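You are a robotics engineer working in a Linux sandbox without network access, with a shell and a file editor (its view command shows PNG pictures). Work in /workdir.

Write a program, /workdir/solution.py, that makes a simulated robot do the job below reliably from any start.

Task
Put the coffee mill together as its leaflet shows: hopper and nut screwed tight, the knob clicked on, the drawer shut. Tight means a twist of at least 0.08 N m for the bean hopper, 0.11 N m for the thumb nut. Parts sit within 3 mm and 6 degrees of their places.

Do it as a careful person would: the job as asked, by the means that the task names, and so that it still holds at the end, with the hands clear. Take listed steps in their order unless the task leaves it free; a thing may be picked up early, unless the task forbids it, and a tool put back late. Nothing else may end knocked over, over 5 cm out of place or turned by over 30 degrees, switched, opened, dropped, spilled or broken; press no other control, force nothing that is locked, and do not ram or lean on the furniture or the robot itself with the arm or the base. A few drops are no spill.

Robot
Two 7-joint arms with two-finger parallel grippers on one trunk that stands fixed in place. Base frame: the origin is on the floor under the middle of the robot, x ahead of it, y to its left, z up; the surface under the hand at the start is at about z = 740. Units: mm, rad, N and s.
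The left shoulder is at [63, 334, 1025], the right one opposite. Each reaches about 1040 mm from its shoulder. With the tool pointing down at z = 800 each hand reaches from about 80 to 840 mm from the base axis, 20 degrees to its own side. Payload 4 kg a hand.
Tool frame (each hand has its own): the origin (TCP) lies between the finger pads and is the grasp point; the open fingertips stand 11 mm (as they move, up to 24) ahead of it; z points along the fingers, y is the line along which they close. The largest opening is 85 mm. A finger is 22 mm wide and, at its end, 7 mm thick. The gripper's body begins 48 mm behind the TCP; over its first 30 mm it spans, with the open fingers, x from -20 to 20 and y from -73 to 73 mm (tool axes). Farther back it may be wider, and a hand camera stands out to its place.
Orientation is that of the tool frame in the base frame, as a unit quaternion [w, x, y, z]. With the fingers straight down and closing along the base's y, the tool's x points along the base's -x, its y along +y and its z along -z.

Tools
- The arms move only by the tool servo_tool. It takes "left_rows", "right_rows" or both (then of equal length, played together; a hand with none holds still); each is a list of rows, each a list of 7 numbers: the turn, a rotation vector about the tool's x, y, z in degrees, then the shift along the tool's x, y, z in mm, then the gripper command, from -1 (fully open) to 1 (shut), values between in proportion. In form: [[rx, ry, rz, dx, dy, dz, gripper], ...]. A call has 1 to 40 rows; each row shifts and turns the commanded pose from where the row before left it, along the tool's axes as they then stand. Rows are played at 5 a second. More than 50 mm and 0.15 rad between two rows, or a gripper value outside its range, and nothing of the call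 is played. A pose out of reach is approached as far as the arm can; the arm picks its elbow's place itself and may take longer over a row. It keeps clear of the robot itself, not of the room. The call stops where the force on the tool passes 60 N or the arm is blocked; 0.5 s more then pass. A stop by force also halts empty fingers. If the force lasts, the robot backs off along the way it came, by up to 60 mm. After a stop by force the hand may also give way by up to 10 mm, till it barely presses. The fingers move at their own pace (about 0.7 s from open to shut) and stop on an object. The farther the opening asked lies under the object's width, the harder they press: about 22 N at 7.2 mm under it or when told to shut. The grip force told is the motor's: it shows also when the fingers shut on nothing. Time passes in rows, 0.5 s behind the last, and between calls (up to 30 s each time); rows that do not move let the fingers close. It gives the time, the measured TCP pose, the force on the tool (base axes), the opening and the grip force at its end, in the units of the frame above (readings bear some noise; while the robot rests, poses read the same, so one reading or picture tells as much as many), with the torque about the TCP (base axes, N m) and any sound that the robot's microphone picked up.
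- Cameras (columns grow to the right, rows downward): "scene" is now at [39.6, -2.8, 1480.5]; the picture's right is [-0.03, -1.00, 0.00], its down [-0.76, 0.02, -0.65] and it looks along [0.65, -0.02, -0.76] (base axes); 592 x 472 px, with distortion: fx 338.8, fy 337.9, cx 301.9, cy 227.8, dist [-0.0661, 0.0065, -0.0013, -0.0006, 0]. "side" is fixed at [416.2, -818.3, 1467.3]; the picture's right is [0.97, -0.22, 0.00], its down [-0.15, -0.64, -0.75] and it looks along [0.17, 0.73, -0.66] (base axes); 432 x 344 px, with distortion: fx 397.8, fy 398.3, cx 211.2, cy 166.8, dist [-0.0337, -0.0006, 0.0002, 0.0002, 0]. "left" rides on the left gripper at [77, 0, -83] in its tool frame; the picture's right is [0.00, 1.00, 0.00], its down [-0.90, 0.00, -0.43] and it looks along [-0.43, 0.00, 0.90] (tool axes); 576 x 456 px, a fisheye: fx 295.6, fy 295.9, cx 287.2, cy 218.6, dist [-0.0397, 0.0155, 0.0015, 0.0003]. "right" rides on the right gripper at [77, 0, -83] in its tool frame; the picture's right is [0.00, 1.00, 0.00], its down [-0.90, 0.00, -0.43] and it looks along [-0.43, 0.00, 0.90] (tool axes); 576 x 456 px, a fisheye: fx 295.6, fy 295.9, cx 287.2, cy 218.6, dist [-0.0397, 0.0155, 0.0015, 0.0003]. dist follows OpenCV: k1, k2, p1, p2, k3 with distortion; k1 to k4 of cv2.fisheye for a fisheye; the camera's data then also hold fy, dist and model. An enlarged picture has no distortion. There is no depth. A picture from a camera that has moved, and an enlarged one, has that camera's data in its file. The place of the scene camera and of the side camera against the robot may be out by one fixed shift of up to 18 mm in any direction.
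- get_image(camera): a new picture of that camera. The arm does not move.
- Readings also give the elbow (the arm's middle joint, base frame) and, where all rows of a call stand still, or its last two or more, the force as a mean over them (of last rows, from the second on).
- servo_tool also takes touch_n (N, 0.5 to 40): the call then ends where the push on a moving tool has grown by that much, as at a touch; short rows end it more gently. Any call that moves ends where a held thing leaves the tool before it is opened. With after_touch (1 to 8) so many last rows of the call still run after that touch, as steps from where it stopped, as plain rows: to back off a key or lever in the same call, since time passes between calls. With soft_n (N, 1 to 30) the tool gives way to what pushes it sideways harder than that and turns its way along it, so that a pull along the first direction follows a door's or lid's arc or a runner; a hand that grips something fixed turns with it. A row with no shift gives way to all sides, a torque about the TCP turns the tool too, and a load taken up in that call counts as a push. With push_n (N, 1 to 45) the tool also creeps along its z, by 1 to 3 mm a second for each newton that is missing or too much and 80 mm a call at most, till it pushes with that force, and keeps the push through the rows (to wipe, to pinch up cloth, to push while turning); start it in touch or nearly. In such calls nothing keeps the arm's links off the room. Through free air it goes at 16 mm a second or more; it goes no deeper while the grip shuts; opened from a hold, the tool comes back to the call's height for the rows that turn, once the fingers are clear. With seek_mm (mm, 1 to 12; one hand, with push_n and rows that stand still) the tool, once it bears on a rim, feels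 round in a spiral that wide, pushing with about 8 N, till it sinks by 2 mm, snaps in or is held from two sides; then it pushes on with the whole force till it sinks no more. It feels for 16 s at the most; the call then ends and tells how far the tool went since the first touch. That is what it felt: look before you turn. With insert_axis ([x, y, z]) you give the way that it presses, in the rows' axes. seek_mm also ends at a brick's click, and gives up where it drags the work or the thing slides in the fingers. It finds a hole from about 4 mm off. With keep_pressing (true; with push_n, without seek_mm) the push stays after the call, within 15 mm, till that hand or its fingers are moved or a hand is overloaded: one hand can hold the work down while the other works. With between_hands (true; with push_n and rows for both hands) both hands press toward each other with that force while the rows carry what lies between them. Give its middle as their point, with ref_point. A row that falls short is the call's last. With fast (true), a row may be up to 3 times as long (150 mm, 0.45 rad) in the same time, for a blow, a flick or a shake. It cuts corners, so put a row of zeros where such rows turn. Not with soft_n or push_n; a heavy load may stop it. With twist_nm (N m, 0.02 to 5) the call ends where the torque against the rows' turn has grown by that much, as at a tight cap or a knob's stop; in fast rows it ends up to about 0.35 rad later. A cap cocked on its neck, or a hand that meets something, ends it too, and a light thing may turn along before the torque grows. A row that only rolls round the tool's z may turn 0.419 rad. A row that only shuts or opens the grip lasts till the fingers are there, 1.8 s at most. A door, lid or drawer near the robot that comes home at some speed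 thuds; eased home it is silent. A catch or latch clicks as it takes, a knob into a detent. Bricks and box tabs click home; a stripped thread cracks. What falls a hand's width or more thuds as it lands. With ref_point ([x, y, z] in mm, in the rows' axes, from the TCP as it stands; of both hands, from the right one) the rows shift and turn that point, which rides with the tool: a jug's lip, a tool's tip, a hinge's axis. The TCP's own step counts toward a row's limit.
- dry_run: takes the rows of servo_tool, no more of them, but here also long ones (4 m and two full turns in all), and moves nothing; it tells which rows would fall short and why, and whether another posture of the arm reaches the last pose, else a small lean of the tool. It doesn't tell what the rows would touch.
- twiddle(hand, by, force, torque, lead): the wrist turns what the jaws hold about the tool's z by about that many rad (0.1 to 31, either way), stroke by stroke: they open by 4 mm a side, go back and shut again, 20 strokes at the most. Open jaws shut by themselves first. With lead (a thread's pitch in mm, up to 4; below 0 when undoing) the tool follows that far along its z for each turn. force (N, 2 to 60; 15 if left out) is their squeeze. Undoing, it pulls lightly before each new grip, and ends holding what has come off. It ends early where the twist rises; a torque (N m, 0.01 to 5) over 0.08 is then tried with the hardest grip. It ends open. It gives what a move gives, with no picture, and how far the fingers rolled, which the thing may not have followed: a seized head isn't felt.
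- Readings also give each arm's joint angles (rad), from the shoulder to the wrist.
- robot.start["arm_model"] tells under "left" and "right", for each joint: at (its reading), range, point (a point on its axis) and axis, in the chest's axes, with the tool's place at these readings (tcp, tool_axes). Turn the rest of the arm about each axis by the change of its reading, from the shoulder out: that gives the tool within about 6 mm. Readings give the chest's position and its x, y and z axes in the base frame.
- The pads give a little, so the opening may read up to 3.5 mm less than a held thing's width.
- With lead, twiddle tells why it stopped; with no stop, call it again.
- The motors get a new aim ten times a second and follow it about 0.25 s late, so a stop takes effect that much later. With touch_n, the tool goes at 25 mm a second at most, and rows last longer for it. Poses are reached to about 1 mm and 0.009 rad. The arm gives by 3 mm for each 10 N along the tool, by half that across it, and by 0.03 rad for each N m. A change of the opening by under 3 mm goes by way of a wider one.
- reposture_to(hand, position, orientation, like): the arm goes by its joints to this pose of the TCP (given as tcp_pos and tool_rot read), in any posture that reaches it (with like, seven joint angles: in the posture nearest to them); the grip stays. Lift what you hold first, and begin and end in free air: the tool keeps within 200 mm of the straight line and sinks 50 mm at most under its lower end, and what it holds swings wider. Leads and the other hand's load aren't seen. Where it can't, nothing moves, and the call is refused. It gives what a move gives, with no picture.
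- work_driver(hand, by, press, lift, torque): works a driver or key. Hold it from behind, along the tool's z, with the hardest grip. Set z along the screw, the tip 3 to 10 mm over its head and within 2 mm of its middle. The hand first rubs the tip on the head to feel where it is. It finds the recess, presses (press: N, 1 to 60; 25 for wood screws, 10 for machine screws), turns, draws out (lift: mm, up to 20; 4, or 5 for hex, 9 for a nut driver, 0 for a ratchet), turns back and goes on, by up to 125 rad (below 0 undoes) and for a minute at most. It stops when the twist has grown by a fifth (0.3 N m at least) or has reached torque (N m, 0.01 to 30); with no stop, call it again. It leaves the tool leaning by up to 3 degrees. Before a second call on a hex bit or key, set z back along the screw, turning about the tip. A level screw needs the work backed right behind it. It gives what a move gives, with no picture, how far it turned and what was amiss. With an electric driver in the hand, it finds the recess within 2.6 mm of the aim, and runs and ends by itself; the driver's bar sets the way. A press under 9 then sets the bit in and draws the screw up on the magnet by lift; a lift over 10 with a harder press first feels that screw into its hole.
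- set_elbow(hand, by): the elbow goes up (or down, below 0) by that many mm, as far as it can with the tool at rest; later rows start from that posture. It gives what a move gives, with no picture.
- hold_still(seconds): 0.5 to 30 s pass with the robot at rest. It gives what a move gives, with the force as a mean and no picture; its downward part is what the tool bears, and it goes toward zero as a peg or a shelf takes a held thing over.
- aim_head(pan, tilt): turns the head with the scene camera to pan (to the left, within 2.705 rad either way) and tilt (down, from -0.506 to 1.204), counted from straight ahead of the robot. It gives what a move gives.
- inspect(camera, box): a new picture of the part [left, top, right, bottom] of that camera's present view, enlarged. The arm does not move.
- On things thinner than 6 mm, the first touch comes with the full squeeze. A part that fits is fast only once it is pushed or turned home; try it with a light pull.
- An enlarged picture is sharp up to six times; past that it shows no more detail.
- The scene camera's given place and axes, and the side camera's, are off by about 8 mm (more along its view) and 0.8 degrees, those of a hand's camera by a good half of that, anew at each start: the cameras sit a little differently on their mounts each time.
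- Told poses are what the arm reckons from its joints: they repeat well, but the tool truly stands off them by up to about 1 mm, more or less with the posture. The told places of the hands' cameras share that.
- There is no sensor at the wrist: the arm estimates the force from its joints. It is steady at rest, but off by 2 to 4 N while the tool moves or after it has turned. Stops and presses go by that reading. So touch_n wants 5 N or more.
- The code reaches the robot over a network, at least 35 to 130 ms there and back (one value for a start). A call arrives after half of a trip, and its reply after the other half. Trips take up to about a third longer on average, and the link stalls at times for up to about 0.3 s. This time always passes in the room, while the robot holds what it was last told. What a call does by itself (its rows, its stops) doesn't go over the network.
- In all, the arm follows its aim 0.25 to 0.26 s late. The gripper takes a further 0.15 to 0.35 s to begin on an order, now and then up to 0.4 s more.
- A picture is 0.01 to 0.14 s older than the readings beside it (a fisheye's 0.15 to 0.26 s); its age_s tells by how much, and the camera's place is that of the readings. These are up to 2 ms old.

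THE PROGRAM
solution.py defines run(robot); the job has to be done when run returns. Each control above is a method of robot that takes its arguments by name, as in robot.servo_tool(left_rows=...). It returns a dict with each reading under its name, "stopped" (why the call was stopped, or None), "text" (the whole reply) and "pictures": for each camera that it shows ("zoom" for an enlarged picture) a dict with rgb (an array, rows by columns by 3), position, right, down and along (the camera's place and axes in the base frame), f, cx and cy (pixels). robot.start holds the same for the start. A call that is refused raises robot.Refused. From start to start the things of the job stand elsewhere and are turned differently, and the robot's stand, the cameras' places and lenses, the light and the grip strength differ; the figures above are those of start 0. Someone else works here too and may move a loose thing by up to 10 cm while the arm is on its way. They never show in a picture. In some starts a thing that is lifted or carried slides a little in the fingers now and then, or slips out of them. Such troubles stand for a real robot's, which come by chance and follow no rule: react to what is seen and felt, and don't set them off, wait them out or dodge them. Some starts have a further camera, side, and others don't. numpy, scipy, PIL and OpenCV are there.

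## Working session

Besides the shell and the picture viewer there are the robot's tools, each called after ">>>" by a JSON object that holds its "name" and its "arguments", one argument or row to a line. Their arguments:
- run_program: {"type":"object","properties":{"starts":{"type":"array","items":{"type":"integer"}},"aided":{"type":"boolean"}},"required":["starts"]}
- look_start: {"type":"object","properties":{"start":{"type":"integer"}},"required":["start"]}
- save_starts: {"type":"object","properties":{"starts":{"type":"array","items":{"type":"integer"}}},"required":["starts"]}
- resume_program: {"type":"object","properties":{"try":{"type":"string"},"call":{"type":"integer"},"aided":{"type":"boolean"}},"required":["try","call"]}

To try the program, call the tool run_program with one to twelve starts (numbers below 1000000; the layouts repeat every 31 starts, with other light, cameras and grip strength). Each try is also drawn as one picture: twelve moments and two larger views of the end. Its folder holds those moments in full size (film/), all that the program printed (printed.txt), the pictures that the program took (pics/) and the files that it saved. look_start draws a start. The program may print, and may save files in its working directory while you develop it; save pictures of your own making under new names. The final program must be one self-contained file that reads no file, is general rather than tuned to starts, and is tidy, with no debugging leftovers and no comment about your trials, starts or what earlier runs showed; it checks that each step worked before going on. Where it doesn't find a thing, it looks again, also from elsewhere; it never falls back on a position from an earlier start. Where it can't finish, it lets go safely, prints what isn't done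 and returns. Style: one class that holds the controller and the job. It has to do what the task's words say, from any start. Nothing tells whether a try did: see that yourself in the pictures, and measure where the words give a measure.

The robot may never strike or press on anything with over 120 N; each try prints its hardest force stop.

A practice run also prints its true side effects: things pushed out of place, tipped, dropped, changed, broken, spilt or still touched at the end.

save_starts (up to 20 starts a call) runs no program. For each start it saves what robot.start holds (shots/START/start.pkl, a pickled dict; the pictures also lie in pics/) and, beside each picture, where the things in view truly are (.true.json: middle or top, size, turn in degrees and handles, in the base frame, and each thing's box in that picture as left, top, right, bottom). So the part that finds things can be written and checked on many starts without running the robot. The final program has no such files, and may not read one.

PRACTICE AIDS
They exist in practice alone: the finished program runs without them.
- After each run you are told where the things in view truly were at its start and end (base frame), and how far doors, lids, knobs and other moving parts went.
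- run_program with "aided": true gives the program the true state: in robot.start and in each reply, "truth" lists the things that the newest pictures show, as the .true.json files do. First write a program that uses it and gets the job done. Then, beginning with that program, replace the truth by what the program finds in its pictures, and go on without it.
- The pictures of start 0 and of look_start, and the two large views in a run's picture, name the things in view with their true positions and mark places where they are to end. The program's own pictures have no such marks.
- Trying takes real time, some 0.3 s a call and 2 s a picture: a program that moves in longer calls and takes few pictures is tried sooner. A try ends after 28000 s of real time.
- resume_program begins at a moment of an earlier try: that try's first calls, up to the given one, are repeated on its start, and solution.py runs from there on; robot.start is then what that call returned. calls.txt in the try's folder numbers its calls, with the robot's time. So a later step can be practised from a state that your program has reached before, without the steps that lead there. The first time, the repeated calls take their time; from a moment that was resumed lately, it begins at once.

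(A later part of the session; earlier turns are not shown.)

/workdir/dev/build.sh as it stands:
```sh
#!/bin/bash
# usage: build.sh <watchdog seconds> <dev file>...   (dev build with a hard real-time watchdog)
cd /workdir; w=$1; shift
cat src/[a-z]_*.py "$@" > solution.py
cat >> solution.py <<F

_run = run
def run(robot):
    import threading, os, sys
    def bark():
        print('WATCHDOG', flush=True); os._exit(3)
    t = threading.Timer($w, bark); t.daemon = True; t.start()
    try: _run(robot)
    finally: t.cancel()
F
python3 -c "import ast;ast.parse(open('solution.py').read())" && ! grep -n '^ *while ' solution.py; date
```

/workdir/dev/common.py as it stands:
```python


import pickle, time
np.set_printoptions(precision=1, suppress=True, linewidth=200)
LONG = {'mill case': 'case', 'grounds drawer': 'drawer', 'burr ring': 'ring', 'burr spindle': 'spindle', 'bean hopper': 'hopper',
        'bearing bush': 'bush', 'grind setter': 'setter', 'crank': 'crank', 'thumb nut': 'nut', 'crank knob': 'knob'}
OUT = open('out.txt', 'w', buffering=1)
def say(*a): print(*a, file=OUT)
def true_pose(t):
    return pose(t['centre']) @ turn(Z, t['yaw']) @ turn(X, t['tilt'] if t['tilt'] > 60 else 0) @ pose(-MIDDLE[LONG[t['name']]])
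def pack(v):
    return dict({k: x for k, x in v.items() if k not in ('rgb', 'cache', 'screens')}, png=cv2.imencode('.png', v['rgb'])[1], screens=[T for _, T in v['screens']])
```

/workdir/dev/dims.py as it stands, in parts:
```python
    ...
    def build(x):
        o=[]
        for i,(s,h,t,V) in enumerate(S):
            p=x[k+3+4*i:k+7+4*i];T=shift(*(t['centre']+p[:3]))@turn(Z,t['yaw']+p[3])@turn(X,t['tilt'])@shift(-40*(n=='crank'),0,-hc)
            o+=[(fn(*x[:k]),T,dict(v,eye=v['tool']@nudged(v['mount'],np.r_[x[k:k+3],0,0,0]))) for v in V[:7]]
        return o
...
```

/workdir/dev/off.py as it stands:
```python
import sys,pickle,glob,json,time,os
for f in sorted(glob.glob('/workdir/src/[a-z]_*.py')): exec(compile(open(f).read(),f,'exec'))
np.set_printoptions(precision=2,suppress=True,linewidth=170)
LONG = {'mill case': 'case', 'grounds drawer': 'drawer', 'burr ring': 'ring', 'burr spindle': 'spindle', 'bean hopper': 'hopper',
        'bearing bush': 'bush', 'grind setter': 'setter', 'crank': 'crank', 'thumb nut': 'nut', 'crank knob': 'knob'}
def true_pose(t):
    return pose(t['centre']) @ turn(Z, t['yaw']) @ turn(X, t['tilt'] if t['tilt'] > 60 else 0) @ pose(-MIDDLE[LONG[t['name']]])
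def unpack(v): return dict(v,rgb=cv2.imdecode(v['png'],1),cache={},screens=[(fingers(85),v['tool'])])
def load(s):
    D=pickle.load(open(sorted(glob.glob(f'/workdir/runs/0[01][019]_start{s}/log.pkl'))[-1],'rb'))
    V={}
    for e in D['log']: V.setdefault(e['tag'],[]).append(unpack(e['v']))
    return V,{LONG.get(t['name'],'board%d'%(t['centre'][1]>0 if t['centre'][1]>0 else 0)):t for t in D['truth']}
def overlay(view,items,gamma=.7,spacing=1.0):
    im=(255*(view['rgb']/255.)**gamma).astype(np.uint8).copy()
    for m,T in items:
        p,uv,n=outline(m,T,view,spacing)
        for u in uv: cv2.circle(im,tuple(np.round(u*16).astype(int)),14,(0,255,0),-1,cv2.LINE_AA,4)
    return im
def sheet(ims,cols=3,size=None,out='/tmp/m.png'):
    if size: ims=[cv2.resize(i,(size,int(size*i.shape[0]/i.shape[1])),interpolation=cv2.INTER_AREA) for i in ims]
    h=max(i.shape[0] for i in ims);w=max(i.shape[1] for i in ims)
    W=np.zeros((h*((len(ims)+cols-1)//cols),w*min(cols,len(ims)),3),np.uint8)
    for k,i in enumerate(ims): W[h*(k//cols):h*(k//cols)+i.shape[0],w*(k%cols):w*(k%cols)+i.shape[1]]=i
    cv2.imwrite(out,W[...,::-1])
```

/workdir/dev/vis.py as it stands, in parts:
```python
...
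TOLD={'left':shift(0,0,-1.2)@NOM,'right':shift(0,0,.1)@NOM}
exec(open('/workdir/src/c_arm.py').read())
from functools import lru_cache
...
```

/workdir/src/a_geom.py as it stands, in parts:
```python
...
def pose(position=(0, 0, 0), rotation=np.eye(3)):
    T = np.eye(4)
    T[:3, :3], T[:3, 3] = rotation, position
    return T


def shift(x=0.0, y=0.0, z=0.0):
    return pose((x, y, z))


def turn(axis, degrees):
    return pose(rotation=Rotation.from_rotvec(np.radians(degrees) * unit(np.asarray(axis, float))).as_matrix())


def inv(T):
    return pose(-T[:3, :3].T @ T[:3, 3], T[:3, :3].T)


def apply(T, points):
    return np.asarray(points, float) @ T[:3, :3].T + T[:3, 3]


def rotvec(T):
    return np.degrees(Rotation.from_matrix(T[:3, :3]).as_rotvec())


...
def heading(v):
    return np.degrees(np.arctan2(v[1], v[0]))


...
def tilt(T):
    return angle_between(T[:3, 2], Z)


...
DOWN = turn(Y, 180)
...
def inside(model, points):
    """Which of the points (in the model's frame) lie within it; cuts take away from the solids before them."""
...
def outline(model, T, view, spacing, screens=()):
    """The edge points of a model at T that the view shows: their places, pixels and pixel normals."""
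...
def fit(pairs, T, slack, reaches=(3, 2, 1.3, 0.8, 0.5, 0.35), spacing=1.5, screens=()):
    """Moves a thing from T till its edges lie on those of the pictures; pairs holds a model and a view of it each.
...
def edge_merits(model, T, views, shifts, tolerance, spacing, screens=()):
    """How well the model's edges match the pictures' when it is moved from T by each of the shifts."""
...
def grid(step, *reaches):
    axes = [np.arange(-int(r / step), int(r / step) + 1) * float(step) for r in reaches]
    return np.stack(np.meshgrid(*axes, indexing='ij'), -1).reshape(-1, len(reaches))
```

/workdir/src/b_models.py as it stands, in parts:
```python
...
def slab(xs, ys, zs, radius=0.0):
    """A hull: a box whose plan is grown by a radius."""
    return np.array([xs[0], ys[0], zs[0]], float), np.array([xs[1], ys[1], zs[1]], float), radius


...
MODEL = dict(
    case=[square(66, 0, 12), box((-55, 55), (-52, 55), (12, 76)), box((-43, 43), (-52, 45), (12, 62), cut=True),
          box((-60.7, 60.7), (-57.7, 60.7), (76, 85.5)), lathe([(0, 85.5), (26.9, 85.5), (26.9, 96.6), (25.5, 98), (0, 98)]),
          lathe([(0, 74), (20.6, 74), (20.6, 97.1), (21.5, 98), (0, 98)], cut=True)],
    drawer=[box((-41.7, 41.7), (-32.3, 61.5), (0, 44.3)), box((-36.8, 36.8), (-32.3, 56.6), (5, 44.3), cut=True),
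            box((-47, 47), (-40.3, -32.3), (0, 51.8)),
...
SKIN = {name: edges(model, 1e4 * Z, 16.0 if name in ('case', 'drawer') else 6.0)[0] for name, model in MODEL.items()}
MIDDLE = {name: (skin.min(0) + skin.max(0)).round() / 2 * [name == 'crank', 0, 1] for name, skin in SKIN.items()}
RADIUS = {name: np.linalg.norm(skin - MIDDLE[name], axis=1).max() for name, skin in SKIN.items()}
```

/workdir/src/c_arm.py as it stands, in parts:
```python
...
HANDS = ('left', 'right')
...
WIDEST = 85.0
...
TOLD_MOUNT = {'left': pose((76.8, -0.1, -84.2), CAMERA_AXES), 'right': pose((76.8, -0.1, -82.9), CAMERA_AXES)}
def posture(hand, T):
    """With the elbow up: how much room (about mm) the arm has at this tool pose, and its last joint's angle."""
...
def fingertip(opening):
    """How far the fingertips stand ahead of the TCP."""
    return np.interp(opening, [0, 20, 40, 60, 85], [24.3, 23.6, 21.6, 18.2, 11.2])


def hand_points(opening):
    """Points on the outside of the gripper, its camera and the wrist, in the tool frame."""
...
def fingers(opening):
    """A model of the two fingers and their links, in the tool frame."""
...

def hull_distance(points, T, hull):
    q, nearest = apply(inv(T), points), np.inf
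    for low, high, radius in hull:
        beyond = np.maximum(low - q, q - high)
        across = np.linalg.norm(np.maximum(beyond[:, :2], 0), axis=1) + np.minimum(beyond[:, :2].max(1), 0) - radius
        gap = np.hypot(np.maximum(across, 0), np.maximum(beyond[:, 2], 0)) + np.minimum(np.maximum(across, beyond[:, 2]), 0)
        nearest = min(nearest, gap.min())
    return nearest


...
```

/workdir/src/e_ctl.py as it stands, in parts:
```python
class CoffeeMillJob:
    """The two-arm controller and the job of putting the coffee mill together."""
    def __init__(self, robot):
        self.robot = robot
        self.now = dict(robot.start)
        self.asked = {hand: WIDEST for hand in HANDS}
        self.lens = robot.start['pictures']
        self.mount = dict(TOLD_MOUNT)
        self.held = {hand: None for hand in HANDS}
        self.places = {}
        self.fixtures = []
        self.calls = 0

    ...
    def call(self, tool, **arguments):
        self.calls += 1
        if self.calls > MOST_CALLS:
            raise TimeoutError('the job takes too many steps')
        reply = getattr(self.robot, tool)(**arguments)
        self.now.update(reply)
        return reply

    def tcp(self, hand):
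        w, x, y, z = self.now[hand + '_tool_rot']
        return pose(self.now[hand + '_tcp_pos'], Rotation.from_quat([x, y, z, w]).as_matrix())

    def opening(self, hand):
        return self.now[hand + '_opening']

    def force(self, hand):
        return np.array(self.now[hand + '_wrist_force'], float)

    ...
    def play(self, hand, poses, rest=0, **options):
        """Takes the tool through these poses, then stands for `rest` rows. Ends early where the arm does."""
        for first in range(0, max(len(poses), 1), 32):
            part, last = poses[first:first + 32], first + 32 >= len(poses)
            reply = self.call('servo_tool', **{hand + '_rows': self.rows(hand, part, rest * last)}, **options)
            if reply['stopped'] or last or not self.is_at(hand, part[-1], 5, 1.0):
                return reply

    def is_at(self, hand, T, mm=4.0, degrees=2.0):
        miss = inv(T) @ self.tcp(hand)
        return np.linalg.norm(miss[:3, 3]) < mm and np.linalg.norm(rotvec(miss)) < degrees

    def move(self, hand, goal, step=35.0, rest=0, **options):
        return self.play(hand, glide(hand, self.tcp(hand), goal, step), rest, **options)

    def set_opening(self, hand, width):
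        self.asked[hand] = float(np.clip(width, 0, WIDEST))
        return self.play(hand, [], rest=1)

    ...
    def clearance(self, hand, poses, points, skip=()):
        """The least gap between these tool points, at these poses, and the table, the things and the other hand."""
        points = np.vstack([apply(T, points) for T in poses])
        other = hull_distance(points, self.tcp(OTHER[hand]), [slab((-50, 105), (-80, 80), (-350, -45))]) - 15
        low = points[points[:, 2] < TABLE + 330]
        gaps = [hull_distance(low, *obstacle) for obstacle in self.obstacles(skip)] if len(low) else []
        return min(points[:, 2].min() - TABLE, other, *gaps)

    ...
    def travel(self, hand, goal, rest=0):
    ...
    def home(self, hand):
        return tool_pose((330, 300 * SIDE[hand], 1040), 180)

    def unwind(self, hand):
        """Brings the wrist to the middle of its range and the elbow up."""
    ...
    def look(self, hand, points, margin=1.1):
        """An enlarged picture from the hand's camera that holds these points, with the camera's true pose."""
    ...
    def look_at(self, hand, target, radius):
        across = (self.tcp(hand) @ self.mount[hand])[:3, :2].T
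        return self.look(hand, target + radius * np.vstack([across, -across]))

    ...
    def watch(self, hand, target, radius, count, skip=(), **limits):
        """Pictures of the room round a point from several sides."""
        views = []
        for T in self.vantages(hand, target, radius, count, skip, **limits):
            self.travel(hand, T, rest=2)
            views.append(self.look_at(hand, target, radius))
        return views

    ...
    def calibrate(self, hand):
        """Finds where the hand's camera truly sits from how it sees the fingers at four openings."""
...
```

```bash
cd /workdir
cat >> src/b_models.py <<'E'

ANY_WAY, SQUARE_ON, ACROSS = range(0, 360, 15), range(0, 360, 90), (0, 180)

# Where a part can be held: the point between the pads, its width there, the ways to close, the fingertips' depth.
HOLDS = dict(
    case=[((0, 0, 93), 53.8, ANY_WAY, 5.5)],
    drawer=[((0, -36.3, 46), 8.0, ACROSS, 5.5)],
    ring=[((0, 0, 18), 39.8, ANY_WAY, 5.0)],
    spindle=[((0, 0, 98), 7.0, SQUARE_ON, 11.0)],
    hopper=[((0, 0, 62), 30.0, ANY_WAY, 7.0)],
    bush=[((0, 0, 18), 25.9, ANY_WAY, 3.5)],
    setter=[((0, 0, 5), 37.4, range(0, 360, 30), 3.5)],
    crank=[((0, 0, 9), 23.8, ACROSS, 6.5)],
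    nut=[((0, 0, 10), 25.7, ANY_WAY, 6.5)],
    knob=[((0, 0, 30), 32.0, ANY_WAY, 8.0)])

# Where each part belongs, in the frame of the case, whose opening faces -y.
SEAT = dict(case=shift(), drawer=shift(0, -19.7, 12), ring=shift(z=74), spindle=shift(z=76), hopper=shift(z=86),
            bush=shift(z=140.3), setter=shift(z=163.4), crank=shift(z=173.5), nut=shift(z=188.6), knob=shift(79.6, 0, 181))


def placed(model, T):
    return [dict(s, place=T @ s['place'], back=s['back'] @ inv(T)) for s in model]
E
python3 - <<'E'
s=open('/workdir/src/c_arm.py').read()
s=s.replace("""def hull_distance(""","""def pad_points(opening):
    \"\"\"Points that lie close together all over the ends of the fingers, in the tool frame.\"\"\"
    return np.array([(x, side * (opening / 2 + y), fingertip(opening) - z) for side in (-1, 1)
                     for x in np.linspace(-11, 11, 7) for y in (0, 3.7, 7.5) for z in (0, 5, 10, 16, 22)])


def grips(name, leans):
    \"\"\"The ways to hold a part: the tool's pose in the part's frame, the width held and how poor a grip that is.\"\"\"
    for rank, (point, width, closings, depth) in enumerate(HOLDS[name]):
        ends = pad_points(width + 3)
        for closing, lean in itertools.product(closings, leans):
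            for less in (0, 2.5, 5):
                T = shift(*point) @ turn(Z, closing) @ turn(Y, lean) @ DOWN @ shift(z=depth - less - fingertip(width))
                if not inside(MODEL[name], apply(T, np.vstack([ends, ends + Z]))).any():
                    yield T, width, 10 * rank + abs(lean) / 5 + 2 * less


def hull_distance(""")
open('/workdir/src/c_arm.py','w').write(s)
s=open('/workdir/src/e_ctl.py').read()
s=s.replace("        self.fixtures = []\n","        self.joined = []\n        self.fixtures = []\n")
s=s.replace("""        self.now.update(reply)
        return reply
""","""        self.now.update(reply)
        return reply
""")
open('/workdir/src/e_ctl.py','w').write(s)
E
cat > src/g_hold.py <<'E'

    # ------------------------------------------------------------ measuring parts

    def screens(self, name):
        """The models and poses of the other parts that stand near enough to hide some of this one."""
        middle = apply(self.places[name], MIDDLE[name])
        return [(MODEL[other], T) for other, T in self.places.items() if other != name
                and np.linalg.norm(apply(T, MIDDLE[other]) - middle) < RADIUS[other] + RADIUS[name] + 40]

    def refine(self, name, views, reach=8.0, slack=(5, 5, 5, 6, 6, 8)):
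        """The pose of a part that fits these pictures best, near where it is thought to be, and the fit's quality."""
        model, T, screens = MODEL[name], self.places[name], self.screens(name)
        spacing = np.clip(RADIUS[name] / 16, 1.2, 4)
        if reach:
            shifts = grid(1.5, reach, reach, 3)
            T = pose(shifts[edge_merits(model, T, views, shifts, 1.2, 2 * spacing, screens).argmax()]) @ T
        centred = placed(model, pose(-MIDDLE[name]))
        T, share = fit([(centred, view) for view in views], T @ pose(MIDDLE[name]), slack, spacing=spacing, screens=screens)
        return T @ pose(-MIDDLE[name]), share

    def check_grip(self, hand):
        """Measures how the held part sits in the fingers; false if it is no longer there."""
        name, grip = self.held[hand]
        self.play(hand, [], rest=2)
        view = self.look(hand, apply(self.tcp(hand) @ grip, SKIN[name]), 1.3)
        view = dict(view, eye=self.mount[hand], screens=[(fingers(self.opening(hand)), np.eye(4))])
        pinch = shift(z=fingertip(self.opening(hand)) - 6)
        model, spacing = placed(MODEL[name], inv(pinch) @ grip), np.clip(RADIUS[name] / 20, 1.0, 3)
        T, share = fit([(model, view)], pinch, (1.0, 0.5, 1.0, 1.5, 3, 2), (1.5, 1, 0.7, 0.5, 0.35, 0.25), spacing)
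        say('  grip', name, round(share, 2), (T - pinch)[:3, 3], rotvec(T), 'opening', self.opening(hand))
        self.held[hand] = name, T @ inv(pinch) @ grip
        return share > 0.3

    # ------------------------------------------------------------ picking up and putting down

    def grasp_cost(self, hand, name, T, width):
        """How poor the room is for the arm and the open hand at this grasp; infinite where they cannot be."""
        room = min(posture(hand, P)[0] for P in (T, T @ shift(z=-45)))
        if room < 0:
            return np.inf
        points = np.vstack([hand_points(width + 12), pad_points(width + 12)[::5]])
        gap = self.clearance(hand, [T, T @ shift(z=-20), T @ shift(z=-45)], points, skip=[name])
        return np.inf if gap < 0.3 else max(0, 40 - room) / 8 + 3 * max(0, 2 - gap)

    def choose_grip(self, hands, name, goals, leans):
        """The best hand, grip, width and goal for taking a part from its place to one of these goals."""
        best, lowest = None, np.inf
        for grip, width, poorness in sorted(grips(name, leans), key=lambda option: option[2]):
            for hand in hands:
                if poorness >= lowest:
                    return best
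                start = self.places[name] @ grip
                cost = poorness + self.grasp_cost(hand, name, start, width) + abs(posture(hand, start)[1]) / 100
                for goal, penalty in goals if cost < lowest else ():
                    if cost + penalty < lowest:
                        total = cost + penalty + abs(posture(hand, goal @ grip)[1]) / 100
                        total += self.grasp_cost(hand, name, goal @ grip, width) if total < lowest else 0
                        if total < lowest:
                            best, lowest = (hand, grip, width, goal), total
        return best

    def pick(self, hand, name, grip, width, views):
        """Takes hold of a part and lifts it, after a last look from just above it."""
        self.asked[hand] = min(width + 24, WIDEST)
        if not self.travel(hand, self.places[name] @ grip @ shift(z=-45), rest=2):
            return False
        view = self.look_at(hand, apply(self.places[name], MIDDLE[name]), RADIUS[name] + 6)
        before = self.places[name]
        T, share = self.refine(name, [view], 0, (0.5,) * 6)
        say('  last look', round(share, 2), (T - before)[:3, 3])
        if share < 0.3:
            return False
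        T, share = self.refine(name, views + [view] * 2, 0, (1, 1, 1, 1, 1, 2))
        say('  all looks', round(share, 2), (T - before)[:3, 3], rotvec(T @ inv(before)))
        self.places[name] = T
        goal = T @ grip
        self.asked[hand] = min(width + 12, WIDEST)
        self.move(hand, goal @ shift(z=-30), rest=2)
        if self.move(hand, goal, step=6, rest=1, touch_n=10)['stopped'] and not self.is_at(hand, goal, 2.5):
            self.move(hand, goal @ shift(z=-45))
            return False
        self.set_opening(hand, 0)
        self.play(hand, [], rest=2)
        say('  shut', self.opening(hand), width, self.now[hand + '_gripper_force'], (inv(goal) @ self.tcp(hand))[:3, 3], self.force(hand))
        in_hand = inv(self.tcp(hand)) @ T
        pinch = apply(inv(self.tcp(hand)) @ goal, fingertip(width) * Z)
        self.held[hand] = name, shift(y=-pinch[1]) @ in_hand
        del self.places[name]
        self.move(hand, shift(z=30) @ self.tcp(hand), step=10)
        return self.check_grip(hand)

    def release(self, hand, gap=12.0, back=45.0):
        name, grip = self.held[hand]
        self.places[name], self.held[hand] = self.tcp(hand) @ grip, None
        self.set_opening(hand, self.opening(hand) + gap)
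        self.move(hand, self.tcp(hand) @ shift(z=-back), step=15)

    def carry_to(self, hand, T, **options):
        """Moves the held part straight to a pose."""
        return self.move(hand, T @ inv(self.held[hand][1]), **options)

    def set_down(self, hand, T):
        if not self.travel(hand, shift(z=25) @ T @ inv(self.held[hand][1])) or not self.check_grip(hand):
            return False
        self.carry_to(hand, shift(z=5) @ T, step=10, rest=1)
        r = self.carry_to(hand, shift(z=-1.5) @ T, step=1.5, touch_n=6)
        say('  down', r['stopped'], (self.tcp(hand) @ self.held[hand][1] - T)[:3, 3], self.force(hand))
        self.release(hand)
        return True
E
cat > dev/harness.py <<'E'


class Dev(CoffeeMillJob):
    truth = {}
    def call(self, tool, **a):
        r = super().call(tool, **a)
        for t in r.get('truth', []) or []:
            if t['name'] in LONG: self.truth[LONG[t['name']]] = t
        if r.get('stopped'): say('    STOP', self.calls, tool, r['stopped'][:110])
        if tool != 'inspect':
            for l in r['text'].split('\n'):
                if any(k in l.lower() for k in ('sound', 'click', 'thud', 'crack', 'reach', 'slid', 'slip')): say('    TEXT', self.calls, l[:200])
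        return r
    def snap(self, label):
        self.play('left', [], rest=1)
        S = {k: v for k, v in self.__dict__.items() if k not in ('robot', 'now', 'lens')}
        S['lens'] = {h: dict(self.lens[h], rgb=self.lens[h]['rgb'].shape) for h in HANDS}
        pickle.dump(S, open(f'state_{label}.pkl', 'wb'))
        say('== SNAP', label, 'call', self.calls, 'clock', self.now['clock'])
    def restore(self):
        import base64
        S = pickle.loads(base64.b64decode(STATE))
        S['lens'] = {h: dict(l, rgb=np.zeros(l['rgb'], np.uint8)) for h, l in S['lens'].items()}
        self.__dict__.update(S)
    def shot(self, view, items, label):
        im = (255 * (view['rgb'] / 255.) ** .7).astype(np.uint8).copy()
        for m, T in items:
            for u in outline(m, T, view, 1.5)[1]: cv2.circle(im, tuple(np.round(u * 16).astype(int)), 14, (0, 255, 0), -1, cv2.LINE_AA, 4)
        cv2.imwrite(f'ov_{self.calls:04d}_{label}.png', im[..., ::-1])
def make(robot):
    robot.start.setdefault('pictures', {})
    j = Dev(robot)
    if 'STATE' in globals(): j.restore()
    return j
E
cat > dev/state.sh <<'E'
#!/bin/bash
# usage: state.sh runs/NNN_startS label  -> /tmp/state.py (to be listed in build.sh), prints the call number
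python3 -c "
import base64,pickle,sys
b=open('/workdir/$1/state_$2.pkl','rb').read();open('/tmp/state.py','w').write('\nSTATE=%r\n'%base64.b64encode(b));print('call',pickle.loads(b)['calls'])"
E
chmod +x dev/state.sh
cat > dev/e7.py <<'E'
MOST_CALLS=500
def see(j,n,h=None):
    c=apply(j.places[n],MIDDLE[n]);h=h or ('left' if c[1]>0 else 'right')
    V=j.watch(h,c,RADIUS[n]+12,3,skip=[n]);T,sh=j.refine(n,V);j.places[n]=T
    t=j.truth.get(n,{});say('see',n,h,round(sh,2),apply(T,MIDDLE[n]),round(heading(T[:3,0]),1),round(tilt(T),1),'true',t.get('centre'),t.get('yaw'),t.get('tilt'))
    return h,V
def get(j,n,goals,leans=(0,)):
    h,V=see(j,n);t0=time.time();plan=j.choose_grip([h],n,goals,leans);say('plan',n,plan is not None,round(time.time()-t0,1))
    h,grip,w,goal=plan
    assert j.pick(h,n,grip,w,V)
    return h,goal
def mill(j,h):
    T=j.places['case'];V=j.watch(h,apply(T,[0,0,75]),75,2,skip=list(j.joined))
    T2,sh=j.refine('case',V,6,(4,4,1,.3,.3,3));say('mill',round(sh,2),T2[:3,3],rotvec(T2),'true',j.truth['case']['centre'],j.truth['case']['yaw'])
    j.shot(V[0],[(MODEL['case'],T2)],'mill')
    for n in j.joined: j.places[n]=T2@inv(T)@j.places[n]
def lower(j,h,seat,above,below=3,touch=8):
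    n=j.held[h][0]
    j.travel(h,shift(z=above+20)@seat@inv(j.held[h][1]));j.check_grip(h)
    j.carry_to(h,shift(z=above)@seat,step=10,rest=2);f0=j.force(h)
    r=j.carry_to(h,shift(z=-below)@seat,step=2.5,touch_n=touch,rest=1)
    say('lower',n,r['stopped'],(inv(seat)@j.tcp(h)@j.held[h][1])[:3,3],'df',j.force(h)-f0)
E
cat > dev/e7a.py <<'E'
def run(robot):
    j=make(robot)
    for h in HANDS: j.unwind(h)
    for h in HANDS: j.calibrate(h)
    for t in robot.start['truth']:
        if t['name'] in LONG: j.places[LONG[t['name']]]=true_pose(t);j.truth[LONG[t['name']]]=t
        if 'board' in t['name']: j.fixtures.append((pose(t['centre'])@turn(Z,t['yaw']),[slab((-125,125),(-140,140),(-11,-3))]))
        if t['name']=='grind setter': j.fixtures.append((pose(np.array(t['centre'])+[246,-6,112]),[slab((-96,96),(-210,210),(-133,133))]))
    j.snap('a')
    h,goal=get(j,'case',[(shift(420,30,740)@turn(Z,-90),0)],(0,10,-10))
    j.set_down(h,goal);j.joined=['case'];j.travel(h,j.home(h));j.snap('b')
    h,goal=get(j,'drawer',[(j.places['case']@SEAT['drawer']@shift(0,-60,0),0)],(0,10,-10))
    mill(j,h);seat=j.places['case']@SEAT['drawer']
    j.travel(h,seat@shift(0,-110,2.5)@inv(j.held[h][1]));j.check_grip(h)
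    j.carry_to(h,seat@shift(0,-102,2.5),rest=2);f0=j.force(h)
    r=j.carry_to(h,seat@shift(0,-30,2.5),step=4,touch_n=6,rest=1)
    say('drawer in',r['stopped'],(inv(seat)@j.tcp(h)@j.held[h][1])[:3,3],j.force(h)-f0)
    j.carry_to(h,seat@shift(0,-30,0.3),step=1,rest=1);j.release(h,10,50)
    j.snap('c')
    see(j,'case',h);see(j,'drawer',h);say('rel',(inv(j.places['case'])@j.places['drawer'])[:3,3])
    j.set_opening(h,0)
    O=j.places['case']@turn(Z,90)@DOWN
    O=max([O,O@turn(Z,180)],key=lambda O:posture(h,O)[0])
    P=lambda y:pose(apply(j.places['case'],[0,y,40.3-6+fingertip(0)]),O[:3,:3])
    y0=(inv(j.places['case'])@j.places['drawer'])[1,3]-62-11-10
    j.travel(h,P(y0),rest=2);f0=j.force(h)
    for y in (-96,-93,-91,-89):
        r=j.move(h,P(y),step=3,touch_n=8,rest=2);say('push',y,r['stopped'],apply(inv(j.places['case']),j.tcp(h)[:3,3]),j.force(h)-f0)
    j.move(h,P(-110));j.move(h,shift(z=100)@j.tcp(h));j.set_opening(h,85)
    j.places['drawer']=j.places['case']@SEAT['drawer']
    see(j,'case',h);see(j,'drawer',h);say('rel',(inv(j.places['case'])@j.places['drawer'])[:3,3]);j.joined+=['drawer']
    j.travel(h,j.home(h));j.snap('d')
    h,goal=get(j,'ring',[(j.places['case']@shift(z=87)@turn(Z,a),0) for a in range(0,360,30)])
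    mill(j,h);seat=j.places['case']@shift(z=87);seat=pose(seat[:3,3],goal[:3,:3]);lower(j,h,seat,16,0)
    j.release(h);j.places['ring']=j.places['case']@SEAT['ring'];see(j,'ring',h);j.joined+=['ring'];j.snap('e')
    h,goal=get(j,'spindle',[(j.places['case']@SEAT['spindle']@turn(Z,a),0) for a in SQUARE_ON])
    j.move(h,shift(z=20)@j.tcp(h));mill(j,h);seat=j.places['case']@SEAT['spindle'];seat=pose(seat[:3,3],goal[:3,:3]);lower(j,h,seat,28,10)
    j.release(h);see(j,'spindle',h);j.joined+=['spindle'];j.snap('f')
E
dev/build.sh 1500 dev/common.py dev/harness.py dev/e7.py dev/e7a.py; python3 tr.py 4 5 9 10 14| grep -e start -e hopper -e drawer -e case | cut -c1-100
```

```text
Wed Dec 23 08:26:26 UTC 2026
start 4
   bean hopper [712.0, 337.0, 778.0] [90.0, 90.0, 67.0] -108.0 9 [736.0, 820.0] 
   grounds drawer [803.0, 127.0, 774.0] [96.0, 124.0, 52.0] 20.0 0 [748.0, 800.0] 
   mill case [646.0, -69.0, 789.0] [132.0, 132.0, 98.0] -96.0 0 [740.0, 838.0] 
start 5
   bean hopper [658.0, 201.0, 781.0] [90.0, 90.0, 67.0] 22.0 0 [748.0, 815.0] 
   grounds drawer [720.0, 59.0, 774.0] [96.0, 124.0, 52.0] 57.0 0 [748.0, 800.0] 
   mill case [675.0, -121.0, 789.0] [132.0, 132.0, 98.0] -97.0 0 [740.0, 838.0] 
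start 9
   bean hopper [448.0, 116.0, 773.0] [90.0, 90.0, 67.0] -74.0 0 [740.0, 807.0] 
   grounds drawer [764.0, 165.0, 774.0] [96.0, 124.0, 52.0] -70.0 0 [748.0, 800.0] 
   mill case [618.0, -9.0, 789.0] [132.0, 132.0, 98.0] -90.0 0 [740.0, 838.0] 
start 10
   bean hopper [732.0, 424.0, 779.0] [90.0, 90.0, 67.0] -22.0 12 [735.0, 824.0] 
   grounds drawer [487.0, 287.0, 771.0] [96.0, 124.0, 52.0] 11.0 6 [739.0, 802.0] 
   mill case [664.0, 47.0, 789.0] [132.0, 132.0, 98.0] -98.0 0 [740.0, 838.0] 
start 14
   bean hopper [723.0, 410.0, 779.0] [90.0, 90.0, 67.0] 126.0 12 [734.0, 824.0] 
   grounds drawer [741.0, 213.0, 774.0] [96.0, 124.0, 52.0] -63.0 0 [748.0, 800.0] 
   mill case [534.0, 27.0, 789.0] [132.0, 132.0, 98.0] -99.0 0 [740.0, 838.0] 
```

>>> {"name": "run_program", "arguments": {
  "starts": [7],
  "aided": true
}}

```text
start 7: the program crashed; ended at 68 s after 52 calls; force stops 0; side effects: none; picture: runs/012_start7/film.png
truly, at the start (base frame, mm): mill case middle [703.0, 44.0, 789.0], turned -92.0 degrees; grounds drawer middle [682.0, 292.0, 774.0], turned 13.0 degrees; burr ring middle [437.0, 277.0, 752.0], turned 52.0 degrees; burr spindle middle [609.0, 185.0, 808.0], turned -90.0 degrees; bearing bush middle [473.0, -184.0, 752.0], turned 128.0 degrees; grind setter middle [684.0, -221.0, 761.0], turned -89.0 degrees; crank middle [743.0, -162.0, 768.0], turned 108.0 degrees; bean hopper middle [831.0, 374.0, 778.0], turned 108.0 degrees; thumb nut middle [577.0, -180.0, 757.0], turned -54.0 degrees; crank knob middle [655.0, -383.0, 761.0], turned 160.0 degrees; parts board middle [693.0, -201.0, 751.0], turned -89.0 degrees; parts board middle [689.0, 255.0, 751.0], turned -90.0 degrees
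truly, at the end (base frame, mm): mill case middle [619.0, 47.0, 789.0], turned -92.0 degrees; grounds drawer middle [682.0, 292.0, 774.0], turned 13.0 degrees; burr ring middle [437.0, 277.0, 752.0], turned 52.0 degrees; burr spindle middle [609.0, 185.0, 808.0], turned -90.0 degrees; bearing bush middle [473.0, -184.0, 752.0], turned 128.0 degrees; grind setter middle [684.0, -221.0, 761.0], turned -89.0 degrees; crank middle [743.0, -162.0, 768.0], turned 108.0 degrees; bean hopper middle [831.0, 374.0, 778.0], turned 108.0 degrees; thumb nut middle [577.0, -180.0, 757.0], turned -54.0 degrees; crank knob middle [655.0, -383.0, 761.0], turned 160.0 degrees; parts board middle [689.0, 255.0, 751.0], turned -90.0 degrees; parts board middle [693.0, -201.0, 751.0], turned -89.0 degrees; coffee mill leaflet middle [930.0, -223.0, 873.0], turned -89.0 degrees
Traceback (most recent call last):
  File "solution.py", line 940, in run
    try: _run(robot)
         ~~~~^^^^^^^
  File "solution.py", line 904, in run
    h,goal=get(j,'case',[(shift(420,30,740)@turn(Z,-90),0)],(0,10,-10))
           ~~~^^^^^^^^^^^^^^^^^^^^^^^^^^^^^^^^^^^^^^^^^^^^^^^^^^^^^^^^^
  File "solution.py", line 882, in get
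    assert j.pick(h,n,grip,w,V)
           ~~~~~~^^^^^^^^^^^^^^
AssertionError
```

```bash
cd /workdir; cat $(ls -d runs/* | tail -1)/out.txt | cut -c1-200
```

```text
    TEXT 3 left hand out of reach, approached as far as the arm can: row 1
    TEXT 5 left hand out of reach, approached as far as the arm can: row 1
    TEXT 9 right hand out of reach, approached as far as the arm can: row 1
    TEXT 11 right hand out of reach, approached as far as the arm can: row 1
== SNAP a call 43 clock 46.5
see case left 0.41 [702.8  43.5 789.2] -92.4 0.4 true [703.0, 44.0, 789.0] -92.0 0
plan case True 0.2
  last look 0.12 [-0.   0.1  0. ]
```

```bash
cd /workdir; python3 - <<'E'
s=open('dev/e7.py').read()
s=s.replace("""    h,V=see(j,n);t0=time.time();plan=j.choose_grip([h],n,goals,leans);say('plan',n,plan is not None,round(time.time()-t0,1))
    h,grip,w,goal=plan
    assert j.pick(h,n,grip,w,V)
    return h,goal
""","""    for k in range(3):
        h,V=see(j,n);t0=time.time();plan=j.choose_grip([h],n,goals,leans);say('plan',n,plan is not None,round(time.time()-t0,1))
        h,grip,w,goal=plan
        if j.pick(h,n,grip,w,V): return h,goal
        if j.held[h]: j.held[h]=None
        j.set_opening(h,85);j.travel(h,j.home(h));j.call('get_image',camera='scene');j.places[n]=true_pose(j.truth[n])
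    assert 0
""")
open('dev/e7.py','w').write(s)
s=open('dev/harness.py').read()
s=s.replace("if tool != 'inspect':","if tool not in ('inspect','set_elbow','get_image'):")
open('dev/harness.py','w').write(s)
E
dev/build.sh 1500 dev/common.py dev/harness.py dev/e7.py dev/e7a.py
```

```text
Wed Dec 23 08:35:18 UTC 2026
```

>>> {"name": "run_program", "arguments": {
  "starts": [7,5],
  "aided": true
}}

```text
start 7: the program ran to its end; ended at 354 s after 206 calls; force stops 0; side effects: none; picture: runs/013_start7/film.png
truly, at the start (base frame, mm): mill case middle [703.0, 44.0, 789.0], turned -92.0 degrees; grounds drawer middle [682.0, 292.0, 774.0], turned 13.0 degrees; burr ring middle [437.0, 277.0, 752.0], turned 52.0 degrees; burr spindle middle [609.0, 185.0, 808.0], turned -90.0 degrees; bearing bush middle [473.0, -184.0, 752.0], turned 128.0 degrees; grind setter middle [684.0, -221.0, 761.0], turned -89.0 degrees; crank middle [743.0, -162.0, 768.0], turned 108.0 degrees; bean hopper middle [831.0, 374.0, 778.0], turned 108.0 degrees; thumb nut middle [577.0, -180.0, 757.0], turned -54.0 degrees; crank knob middle [655.0, -383.0, 761.0], turned 160.0 degrees; parts board middle [693.0, -201.0, 751.0], turned -89.0 degrees; parts board middle [689.0, 255.0, 751.0], turned -90.0 degrees
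truly, at the end (base frame, mm): mill case middle [418.0, 30.0, 789.0], turned -90.0 degrees; grounds drawer middle [398.0, 30.0, 780.0], turned -90.0 degrees; burr ring middle [418.0, 30.0, 837.0], turned 30.0 degrees; burr spindle middle [417.0, 30.0, 879.0], turned -90.0 degrees; bearing bush middle [473.0, -184.0, 752.0], turned 128.0 degrees; grind setter middle [684.0, -221.0, 761.0], turned -89.0 degrees; crank middle [743.0, -162.0, 768.0], turned 108.0 degrees; bean hopper middle [831.0, 374.0, 778.0], turned 108.0 degrees; thumb nut middle [577.0, -180.0, 757.0], turned -54.0 degrees; crank knob middle [655.0, -383.0, 761.0], turned 160.0 degrees

start 5: the program crashed; ended at 128 s after 93 calls; force stops 0; side effects: none; picture: runs/013_start5/film.png
truly, at the start (base frame, mm): mill case middle [675.0, -121.0, 789.0], turned -97.0 degrees; grounds drawer middle [720.0, 59.0, 774.0], turned 57.0 degrees; burr ring middle [544.0, 8.0, 760.0], turned 100.0 degrees; burr spindle middle [595.0, 31.0, 808.0], turned -84.0 degrees; bearing bush middle [764.0, -227.0, 760.0], turned 13.0 degrees; grind setter middle [683.0, -364.0, 761.0], turned -89.0 degrees; crank middle [660.0, -427.0, 761.0], turned 4.0 degrees; bean hopper middle [658.0, 201.0, 781.0], turned 22.0 degrees; thumb nut middle [515.0, -148.0, 749.0], turned -161.0 degrees; crank knob middle [498.0, -219.0, 760.0], turned -17.0 degrees; parts board middle [667.0, 109.0, 751.0], turned -84.0 degrees; parts board middle [692.0, -344.0, 751.0], turned -89.0 degrees
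truly, at the end (base frame, mm): mill case middle [420.0, 30.0, 789.0], turned -90.0 degrees; grounds drawer middle [720.0, 59.0, 774.0], turned 57.0 degrees; burr ring middle [544.0, 8.0, 760.0], turned 100.0 degrees; burr spindle middle [595.0, 31.0, 808.0], turned -84.0 degrees; bearing bush middle [764.0, -227.0, 760.0], turned 13.0 degrees; grind setter middle [683.0, -364.0, 761.0], turned -89.0 degrees; crank middle [660.0, -427.0, 761.0], turned 4.0 degrees; bean hopper middle [658.0, 201.0, 781.0], turned 22.0 degrees; thumb nut middle [515.0, -148.0, 749.0], turned -161.0 degrees; crank knob middle [498.0, -219.0, 760.0], turned -17.0 degrees; parts board middle [667.0, 109.0, 751.0], turned -84.0 degrees; parts board middle [692.0, -344.0, 751.0], turned -89.0 degrees
Traceback (most recent call last):
  File "solution.py", line 943, in run
    try: _run(robot)
         ~~~~^^^^^^^
  File "solution.py", line 909, in run
    h,goal=get(j,'drawer',[(j.places['case']@SEAT['drawer']@shift(0,-60,0),0)],(0,10,-10))
           ~~~^^^^^^^^^^^^^^^^^^^^^^^^^^^^^^^^^^^^^^^^^^^^^^^^^^^^^^^^^^^^^^^^^^^^^^^^^^^^
  File "solution.py", line 882, in get
    h,grip,w,goal=plan
    ^^^^^^^^^^^^^
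TypeError: cannot unpack non-iterable NoneType object
```

```bash
cd /workdir; for d in $(ls -d runs/* | tail -2); do echo $d; cat $d/out.txt | cut -c1-200; done
```

```text
runs/013_start5
== SNAP a call 43 clock 42.2
see case right 0.31 [ 675.4 -123.1  788.8] -96.7 0.1 true [675.0, -121.0, 789.0] -97.0 0
plan case True 0.1
  last look 0.3 [ 0.1  0.1 -0. ]
  all looks 0.31 [ 0.  -0.1 -0.1] [-0.2  0.2 -0.1]
  shut 53.5 53.8 26.9 [ 0.4 -1.5 -0.5] [-2.3  2.   1.8]
  grip case 0.29 [ 0.3  0.2 -0. ] [-1.1 -1.7 -0.3] opening 53.5
see case right 0.35 [ 666.8 -126.8  789.2] -96.5 0.3 true [666.0, -125.0, 789.0] -96.0 0
plan case True 0.1
  last look 0.32 [ 0.1  0.  -0. ]
  all looks 0.33 [-0.   0.   0.1] [-0.1 -0.1  0.1]
  shut 54.0 53.8 26.7 [ 0.2 -1.5  0.2] [-1.2  1.4 -1. ]
  grip case 0.36 [-0.2  0.1 -0.5] [-0.2 -0.3 -0.6] opening 53.5
  grip case 0.38 [0.1 0.1 0.4] [ 0.2 -0.1 -0.4] opening 53.5
    STOP 81 servo_tool stopped in row 5 (right hand): the force on the tool changed by as much as was asked; the commanded pose now l
  down stopped in row 5 (right hand): the force on the tool changed by as much as was asked; the commanded pose now lies on the row's line, as far along as the tool got [ 0.5 -0.   1.2] [-0.8  0.  -5.
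== SNAP b call 85 clock 108.6
see drawer left 0.5 [720.8  58.1 772.5] 57.0 0.6 true [720.0, 59.0, 774.0] 57.0 0
plan drawer False 0.0
runs/013_start7
== SNAP a call 43 clock 46.6
see case left 0.37 [703.1  43.9 788.2] -92.2 0.1 true [703.0, 44.0, 789.0] -92.0 0
plan case True 0.1
  last look 0.55 [-0.2 -0.2  0.1]
  all looks 0.42 [-0.1 -0.2 -0. ] [-0.1  0.1 -0. ]
  shut 54.0 53.8 39.1 [-0.3 -0.2 -1.1] [-1.2  1.7  1.6]
  grip case 0.54 [ 0.  -0.2 -1. ] [-0.2  0.1 -0.1] opening 54.0
  grip case 0.33 [ 0.  -0.1  0.1] [ 0.3 -1.5  0.1] opening 53.6
    STOP 64 servo_tool stopped in row 5 (left hand): the force on the tool changed by as much as was asked; the commanded pose now li
  down stopped in row 5 (left hand): the force on the tool changed by as much as was asked; the commanded pose now lies on the row's line, as far along as the tool got [-0.5 -0.6  2.8] [ 0.1  0.4 -7.7
== SNAP b call 68 clock 90.3
see drawer left 0.5 [681.6 292.3 773.1] 12.9 0.1 true [682.0, 292.0, 774.0] 13.0 0
plan drawer True 0.0
  last look 0.66 [0.2 0.1 0.4]
  all looks 0.53 [0.2 0.  0. ] [-0.  -0.1  0. ]
  shut 8.0 8.0 39.2 [ 0.2  0.6 -0.1] [-1.  -0.8  1. ]
  grip drawer 0.59 [-0.3 -0.4  0.5] [ 0.3  0.1 -0.1] opening 8.0
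mill 0.52 [418.5  29.6 739.4] [ -0.    0.  -90.5] true [418.0, 30.0, 789.0] -90.0
  grip drawer 0.47 [-0.1  0.1 -0.5] [-0.   0.   0.3] opening 8.0
drawer in None [ -0.5 -29.4   1.9] [ 1.3 -0.9  1.1]
== SNAP c call 98 clock 150.4
see case left 0.35 [416.9  29.1 790.4] -90.5 0.6 true [418.0, 30.0, 789.0] -90.0 0
see drawer left 0.4 [368.9  29.8 780.3] -90.3 0.5 true [369.0, 30.0, 780.0] -90.0 0
rel [  0.1 -47.9  12.6]
push -96 None [ -0.1 -95.4  58.2] [ 0.3 -0.6 -2.4]
push -93 None [  0.1 -93.2  58.7] [ 1.2  2.8 -0.9]
push -91 None [  0.  -91.7  58.9] [-1.7 -0.6 -0.8]
push -89 None [ -0.1 -91.6  58.9] [-5.1  0.4  1. ]
see case left 0.44 [418.2  29.5 788.1] -90.4 0.3 true [418.0, 30.0, 789.0] -90.0 0
see drawer left 0.73 [397.6  29.6 782.3] -90.4 1.8 true [398.0, 30.0, 780.0] -90.0 0
rel [ -0.5 -20.8  17.3]
== SNAP d call 135 clock 215.6
see ring left 0.71 [437.4 276.5 752.2] 52.0 0.1 true [437.0, 277.0, 752.0] 52.0 0
plan ring True 0.1
  last look 0.84 [ 0.4 -0.3  0.3]
  all looks 0.7 [ 0.1 -0.1 -0.1] [ 0.  0. -0.]
  shut 40.0 39.8 38.6 [ 0.4  0.6 -0.2] [-0.5 -0.6 -1.4]
  grip ring 0.85 [ 0.3 -0.  -0.4] [-0.   0.1  0. ] opening 40.0
mill 0.52 [418.5  29.9 739.2] [  0.2   0.2 -90.2] true [418.0, 30.0, 789.0] -90.0
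  grip ring 0.88 [ 0.1  0.  -0.1] [-0.   0.1 -0. ] opening 40.0
lower ring None [-0.3  0.2  0.1] df [1.4 1.2 1.5]
see ring left 0.37 [418.3  29.5 828.9] -90.3 2.0 true [418.0, 30.0, 837.0] 30.0 0
== SNAP e call 171 clock 286.2
see spindle left 0.56 [608.6 184.9 808.1] -89.3 0.1 true [609.0, 185.0, 808.0] -90.0 0
plan spindle True 0.0
  last look 0.59 [ 0.1  0.  -0.2]
  all looks 0.57 [ 0.   0.  -0.2] [ 0. -0. -0.]
  shut 7.2 7.0 38.7 [ 0.4 -0.3  0.1] [ 0.8 -1.1 -0.3]
  grip spindle 0.44 [ 0.1 -0.1  0.2] [-0.1  0.2 -0.1] opening 7.2
mill 0.58 [417.9  29.8 739.5] [  0.    0.2 -90.4] true [418.0, 30.0, 789.0] -90.0
  grip spindle 0.48 [-0.  -0.3  0.1] [-0.2  0.1  0.3] opening 6.8
    STOP 196 servo_tool stopped in row 14 (left hand): the force on the tool changed by as much as was asked; the commanded pose now l
lower spindle stopped in row 14 (left hand): the force on the tool changed by as much as was asked; the commanded pose now lies on the row's line, as far along as the tool got [-0.1 -0.2  3.2] df [2.9
see spindle left 0.57 [417.   30.  878.9] -91.1 0.1 true [417.0, 30.0, 879.0] -90.0 0
== SNAP f call 206 clock 353.9
```

```bash
cd /workdir; sed -i 's/drawer=shift(0, -19.7, 12), ring=shift(z=74), spindle=shift(z=76)/drawer=shift(0, -20, 14), ring=shift(z=85), spindle=shift(z=79)/' src/b_models.py; sed -i 's/(0, 74), (20.6, 74)/(0, 85), (20.6, 85)/' src/b_models.py
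cat >> dev/off.py <<'E'
def say(*a): print(*a)
def job(T=None):
    j=CoffeeMillJob.__new__(CoffeeMillJob);j.places={n:true_pose(t) for n,t in (T or {}).items() if n in MODEL};j.fixtures=[];j.joined=[];j.held={h:None for h in HANDS};j.mount=dict(TOLD_MOUNT);return j
E
python3 - <<'E'
s=open('/workdir/dev/off.py').read()
s=s.replace("for f in sorted(glob.glob('/workdir/src/[a-z]_*.py')): exec(compile(open(f).read(),f,'exec'))","open('/tmp/all.py','w').write(''.join(open(f).read() for f in sorted(glob.glob('/workdir/src/[a-z]_*.py'))));exec(compile(open('/tmp/all.py').read(),'/tmp/all.py','exec'))")
s=s.replace("V.setdefault(e['tag'],[]).append(unpack(e['v']))","V.setdefault(e['tag'],[]).append(dict(unpack(e['v']),h=e['h']))")
open('/workdir/dev/off.py','w').write(s)
E
cat > /tmp/t.py <<'E'
exec(open('/workdir/dev/off.py').read())
R={}
for s in range(20):
    V,T=load(s);j=job(T);row=[]
    for n in MODEL:
        if T[n]['tilt']>0: continue
        P,sh=j.refine(n,V[n]);e=apply(P,MIDDLE[n])-T[n]['centre'];R.setdefault(n,[]).append((s,V[n][0]['h']=='left',sh,*e,tilt(P)))
pickle.dump(R,open('/tmp/R.pkl','wb'))
for n,r in R.items():
    r=np.array(r,float);print(n,'share',np.percentile(r[:,2],[0,50,100]),'err mean',np.median(r[:,3:6],0),'sd',r[:,3:6].std(0),'tilt',np.percentile(r[:,6],[50,100]),'bad',[(int(a[0]),int(a[1]),a[3:6].round(1).tolist()) for a in r if np.abs(a[3:6]).max()>1.6])
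E
time python3 /tmp/t.py
```

```text
case share [0.32 0.4  0.51] err mean [-0.02 -0.15 -0.51] sd [0.64 0.95 0.85] tilt [0.33 0.82] bad [(0, 0, [-0.4, -1.7, -0.3]), (5, 0, [0.1, -1.8, 2.7]), (10, 1, [-0.2, 2.0, -0.9]), (17, 1, [-1.6, -0.6, -0.4])]
ring share [0.53 0.67 0.76] err mean [-0.02 -0.24  0.2 ] sd [0.52 0.7  0.48] tilt [0.22 0.45] bad [(10, 1, [-0.3, 2.0, -0.0])]
spindle share [0.42 0.51 0.55] err mean [-0.01 -0.16  0.12] sd [0.54 0.63 0.42] tilt [0.21 0.46] bad []
bush share [0.62 0.77 0.88] err mean [-0.01  0.12 -0.48] sd [0.43 0.64 0.7 ] tilt [0.39 1.53] bad [(5, 0, [0.2, -1.0, 2.0])]
setter share [0.48 0.64 0.71] err mean [-0.    0.1  -0.34] sd [0.5  0.74 0.41] tilt [0.25 1.59] bad [(0, 0, [0.2, -1.6, 0.2]), (19, 0, [-0.1, 1.6, -0.6])]
nut share [0.54 0.7  0.81] err mean [0.2  0.11 0.09] sd [0.6  0.63 0.68] tilt [0.42 1.21] bad [(1, 0, [0.6, -0.6, -1.8])]
knob share [0.08 0.67 0.79] err mean [ 0.16 -0.06 -0.23] sd [1.93 1.05 0.72] tilt [0.29 1.22] bad [(3, 0, [8.4, -3.7, 2.0])]
crank share [0.44 0.51 0.55] err mean [-0.18  0.34  1.02] sd [0.71 0.56 0.8 ] tilt [0.67 1.57] bad [(4, 0, [2.0, -0.4, 1.1]), (5, 0, [-0.9, -0.7, 2.2])]
drawer share [0.41 0.47 0.54] err mean [-0.04  0.04 -0.62] sd [0.46 0.6  0.59] tilt [0.29 0.83] bad [(9, 1, [-0.0, 0.4, -2.1])]
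hopper share [0.51 0.56 0.62] err mean [-0.11 -0.11  0.57] sd [0.52 0.5  0.41] tilt [0.26 0.43] bad []
real	0m55.184s
user	0m54.684s
sys	0m0.776s
```

```bash
cd /workdir; cat > /tmp/t.py <<'E'
exec(open('/workdir/dev/off.py').read())
ims=[]
for s in (5,11):
    V,T=load(s);j=job(T);P,sh=j.refine('case',V['case'])
    ims+=[overlay(v,[(MODEL['case'],P)],gamma=.55,spacing=4) for v in V['case']]
sheet(ims,3,460)
E
python3 /tmp/t.py
```

```text
(no output)
```

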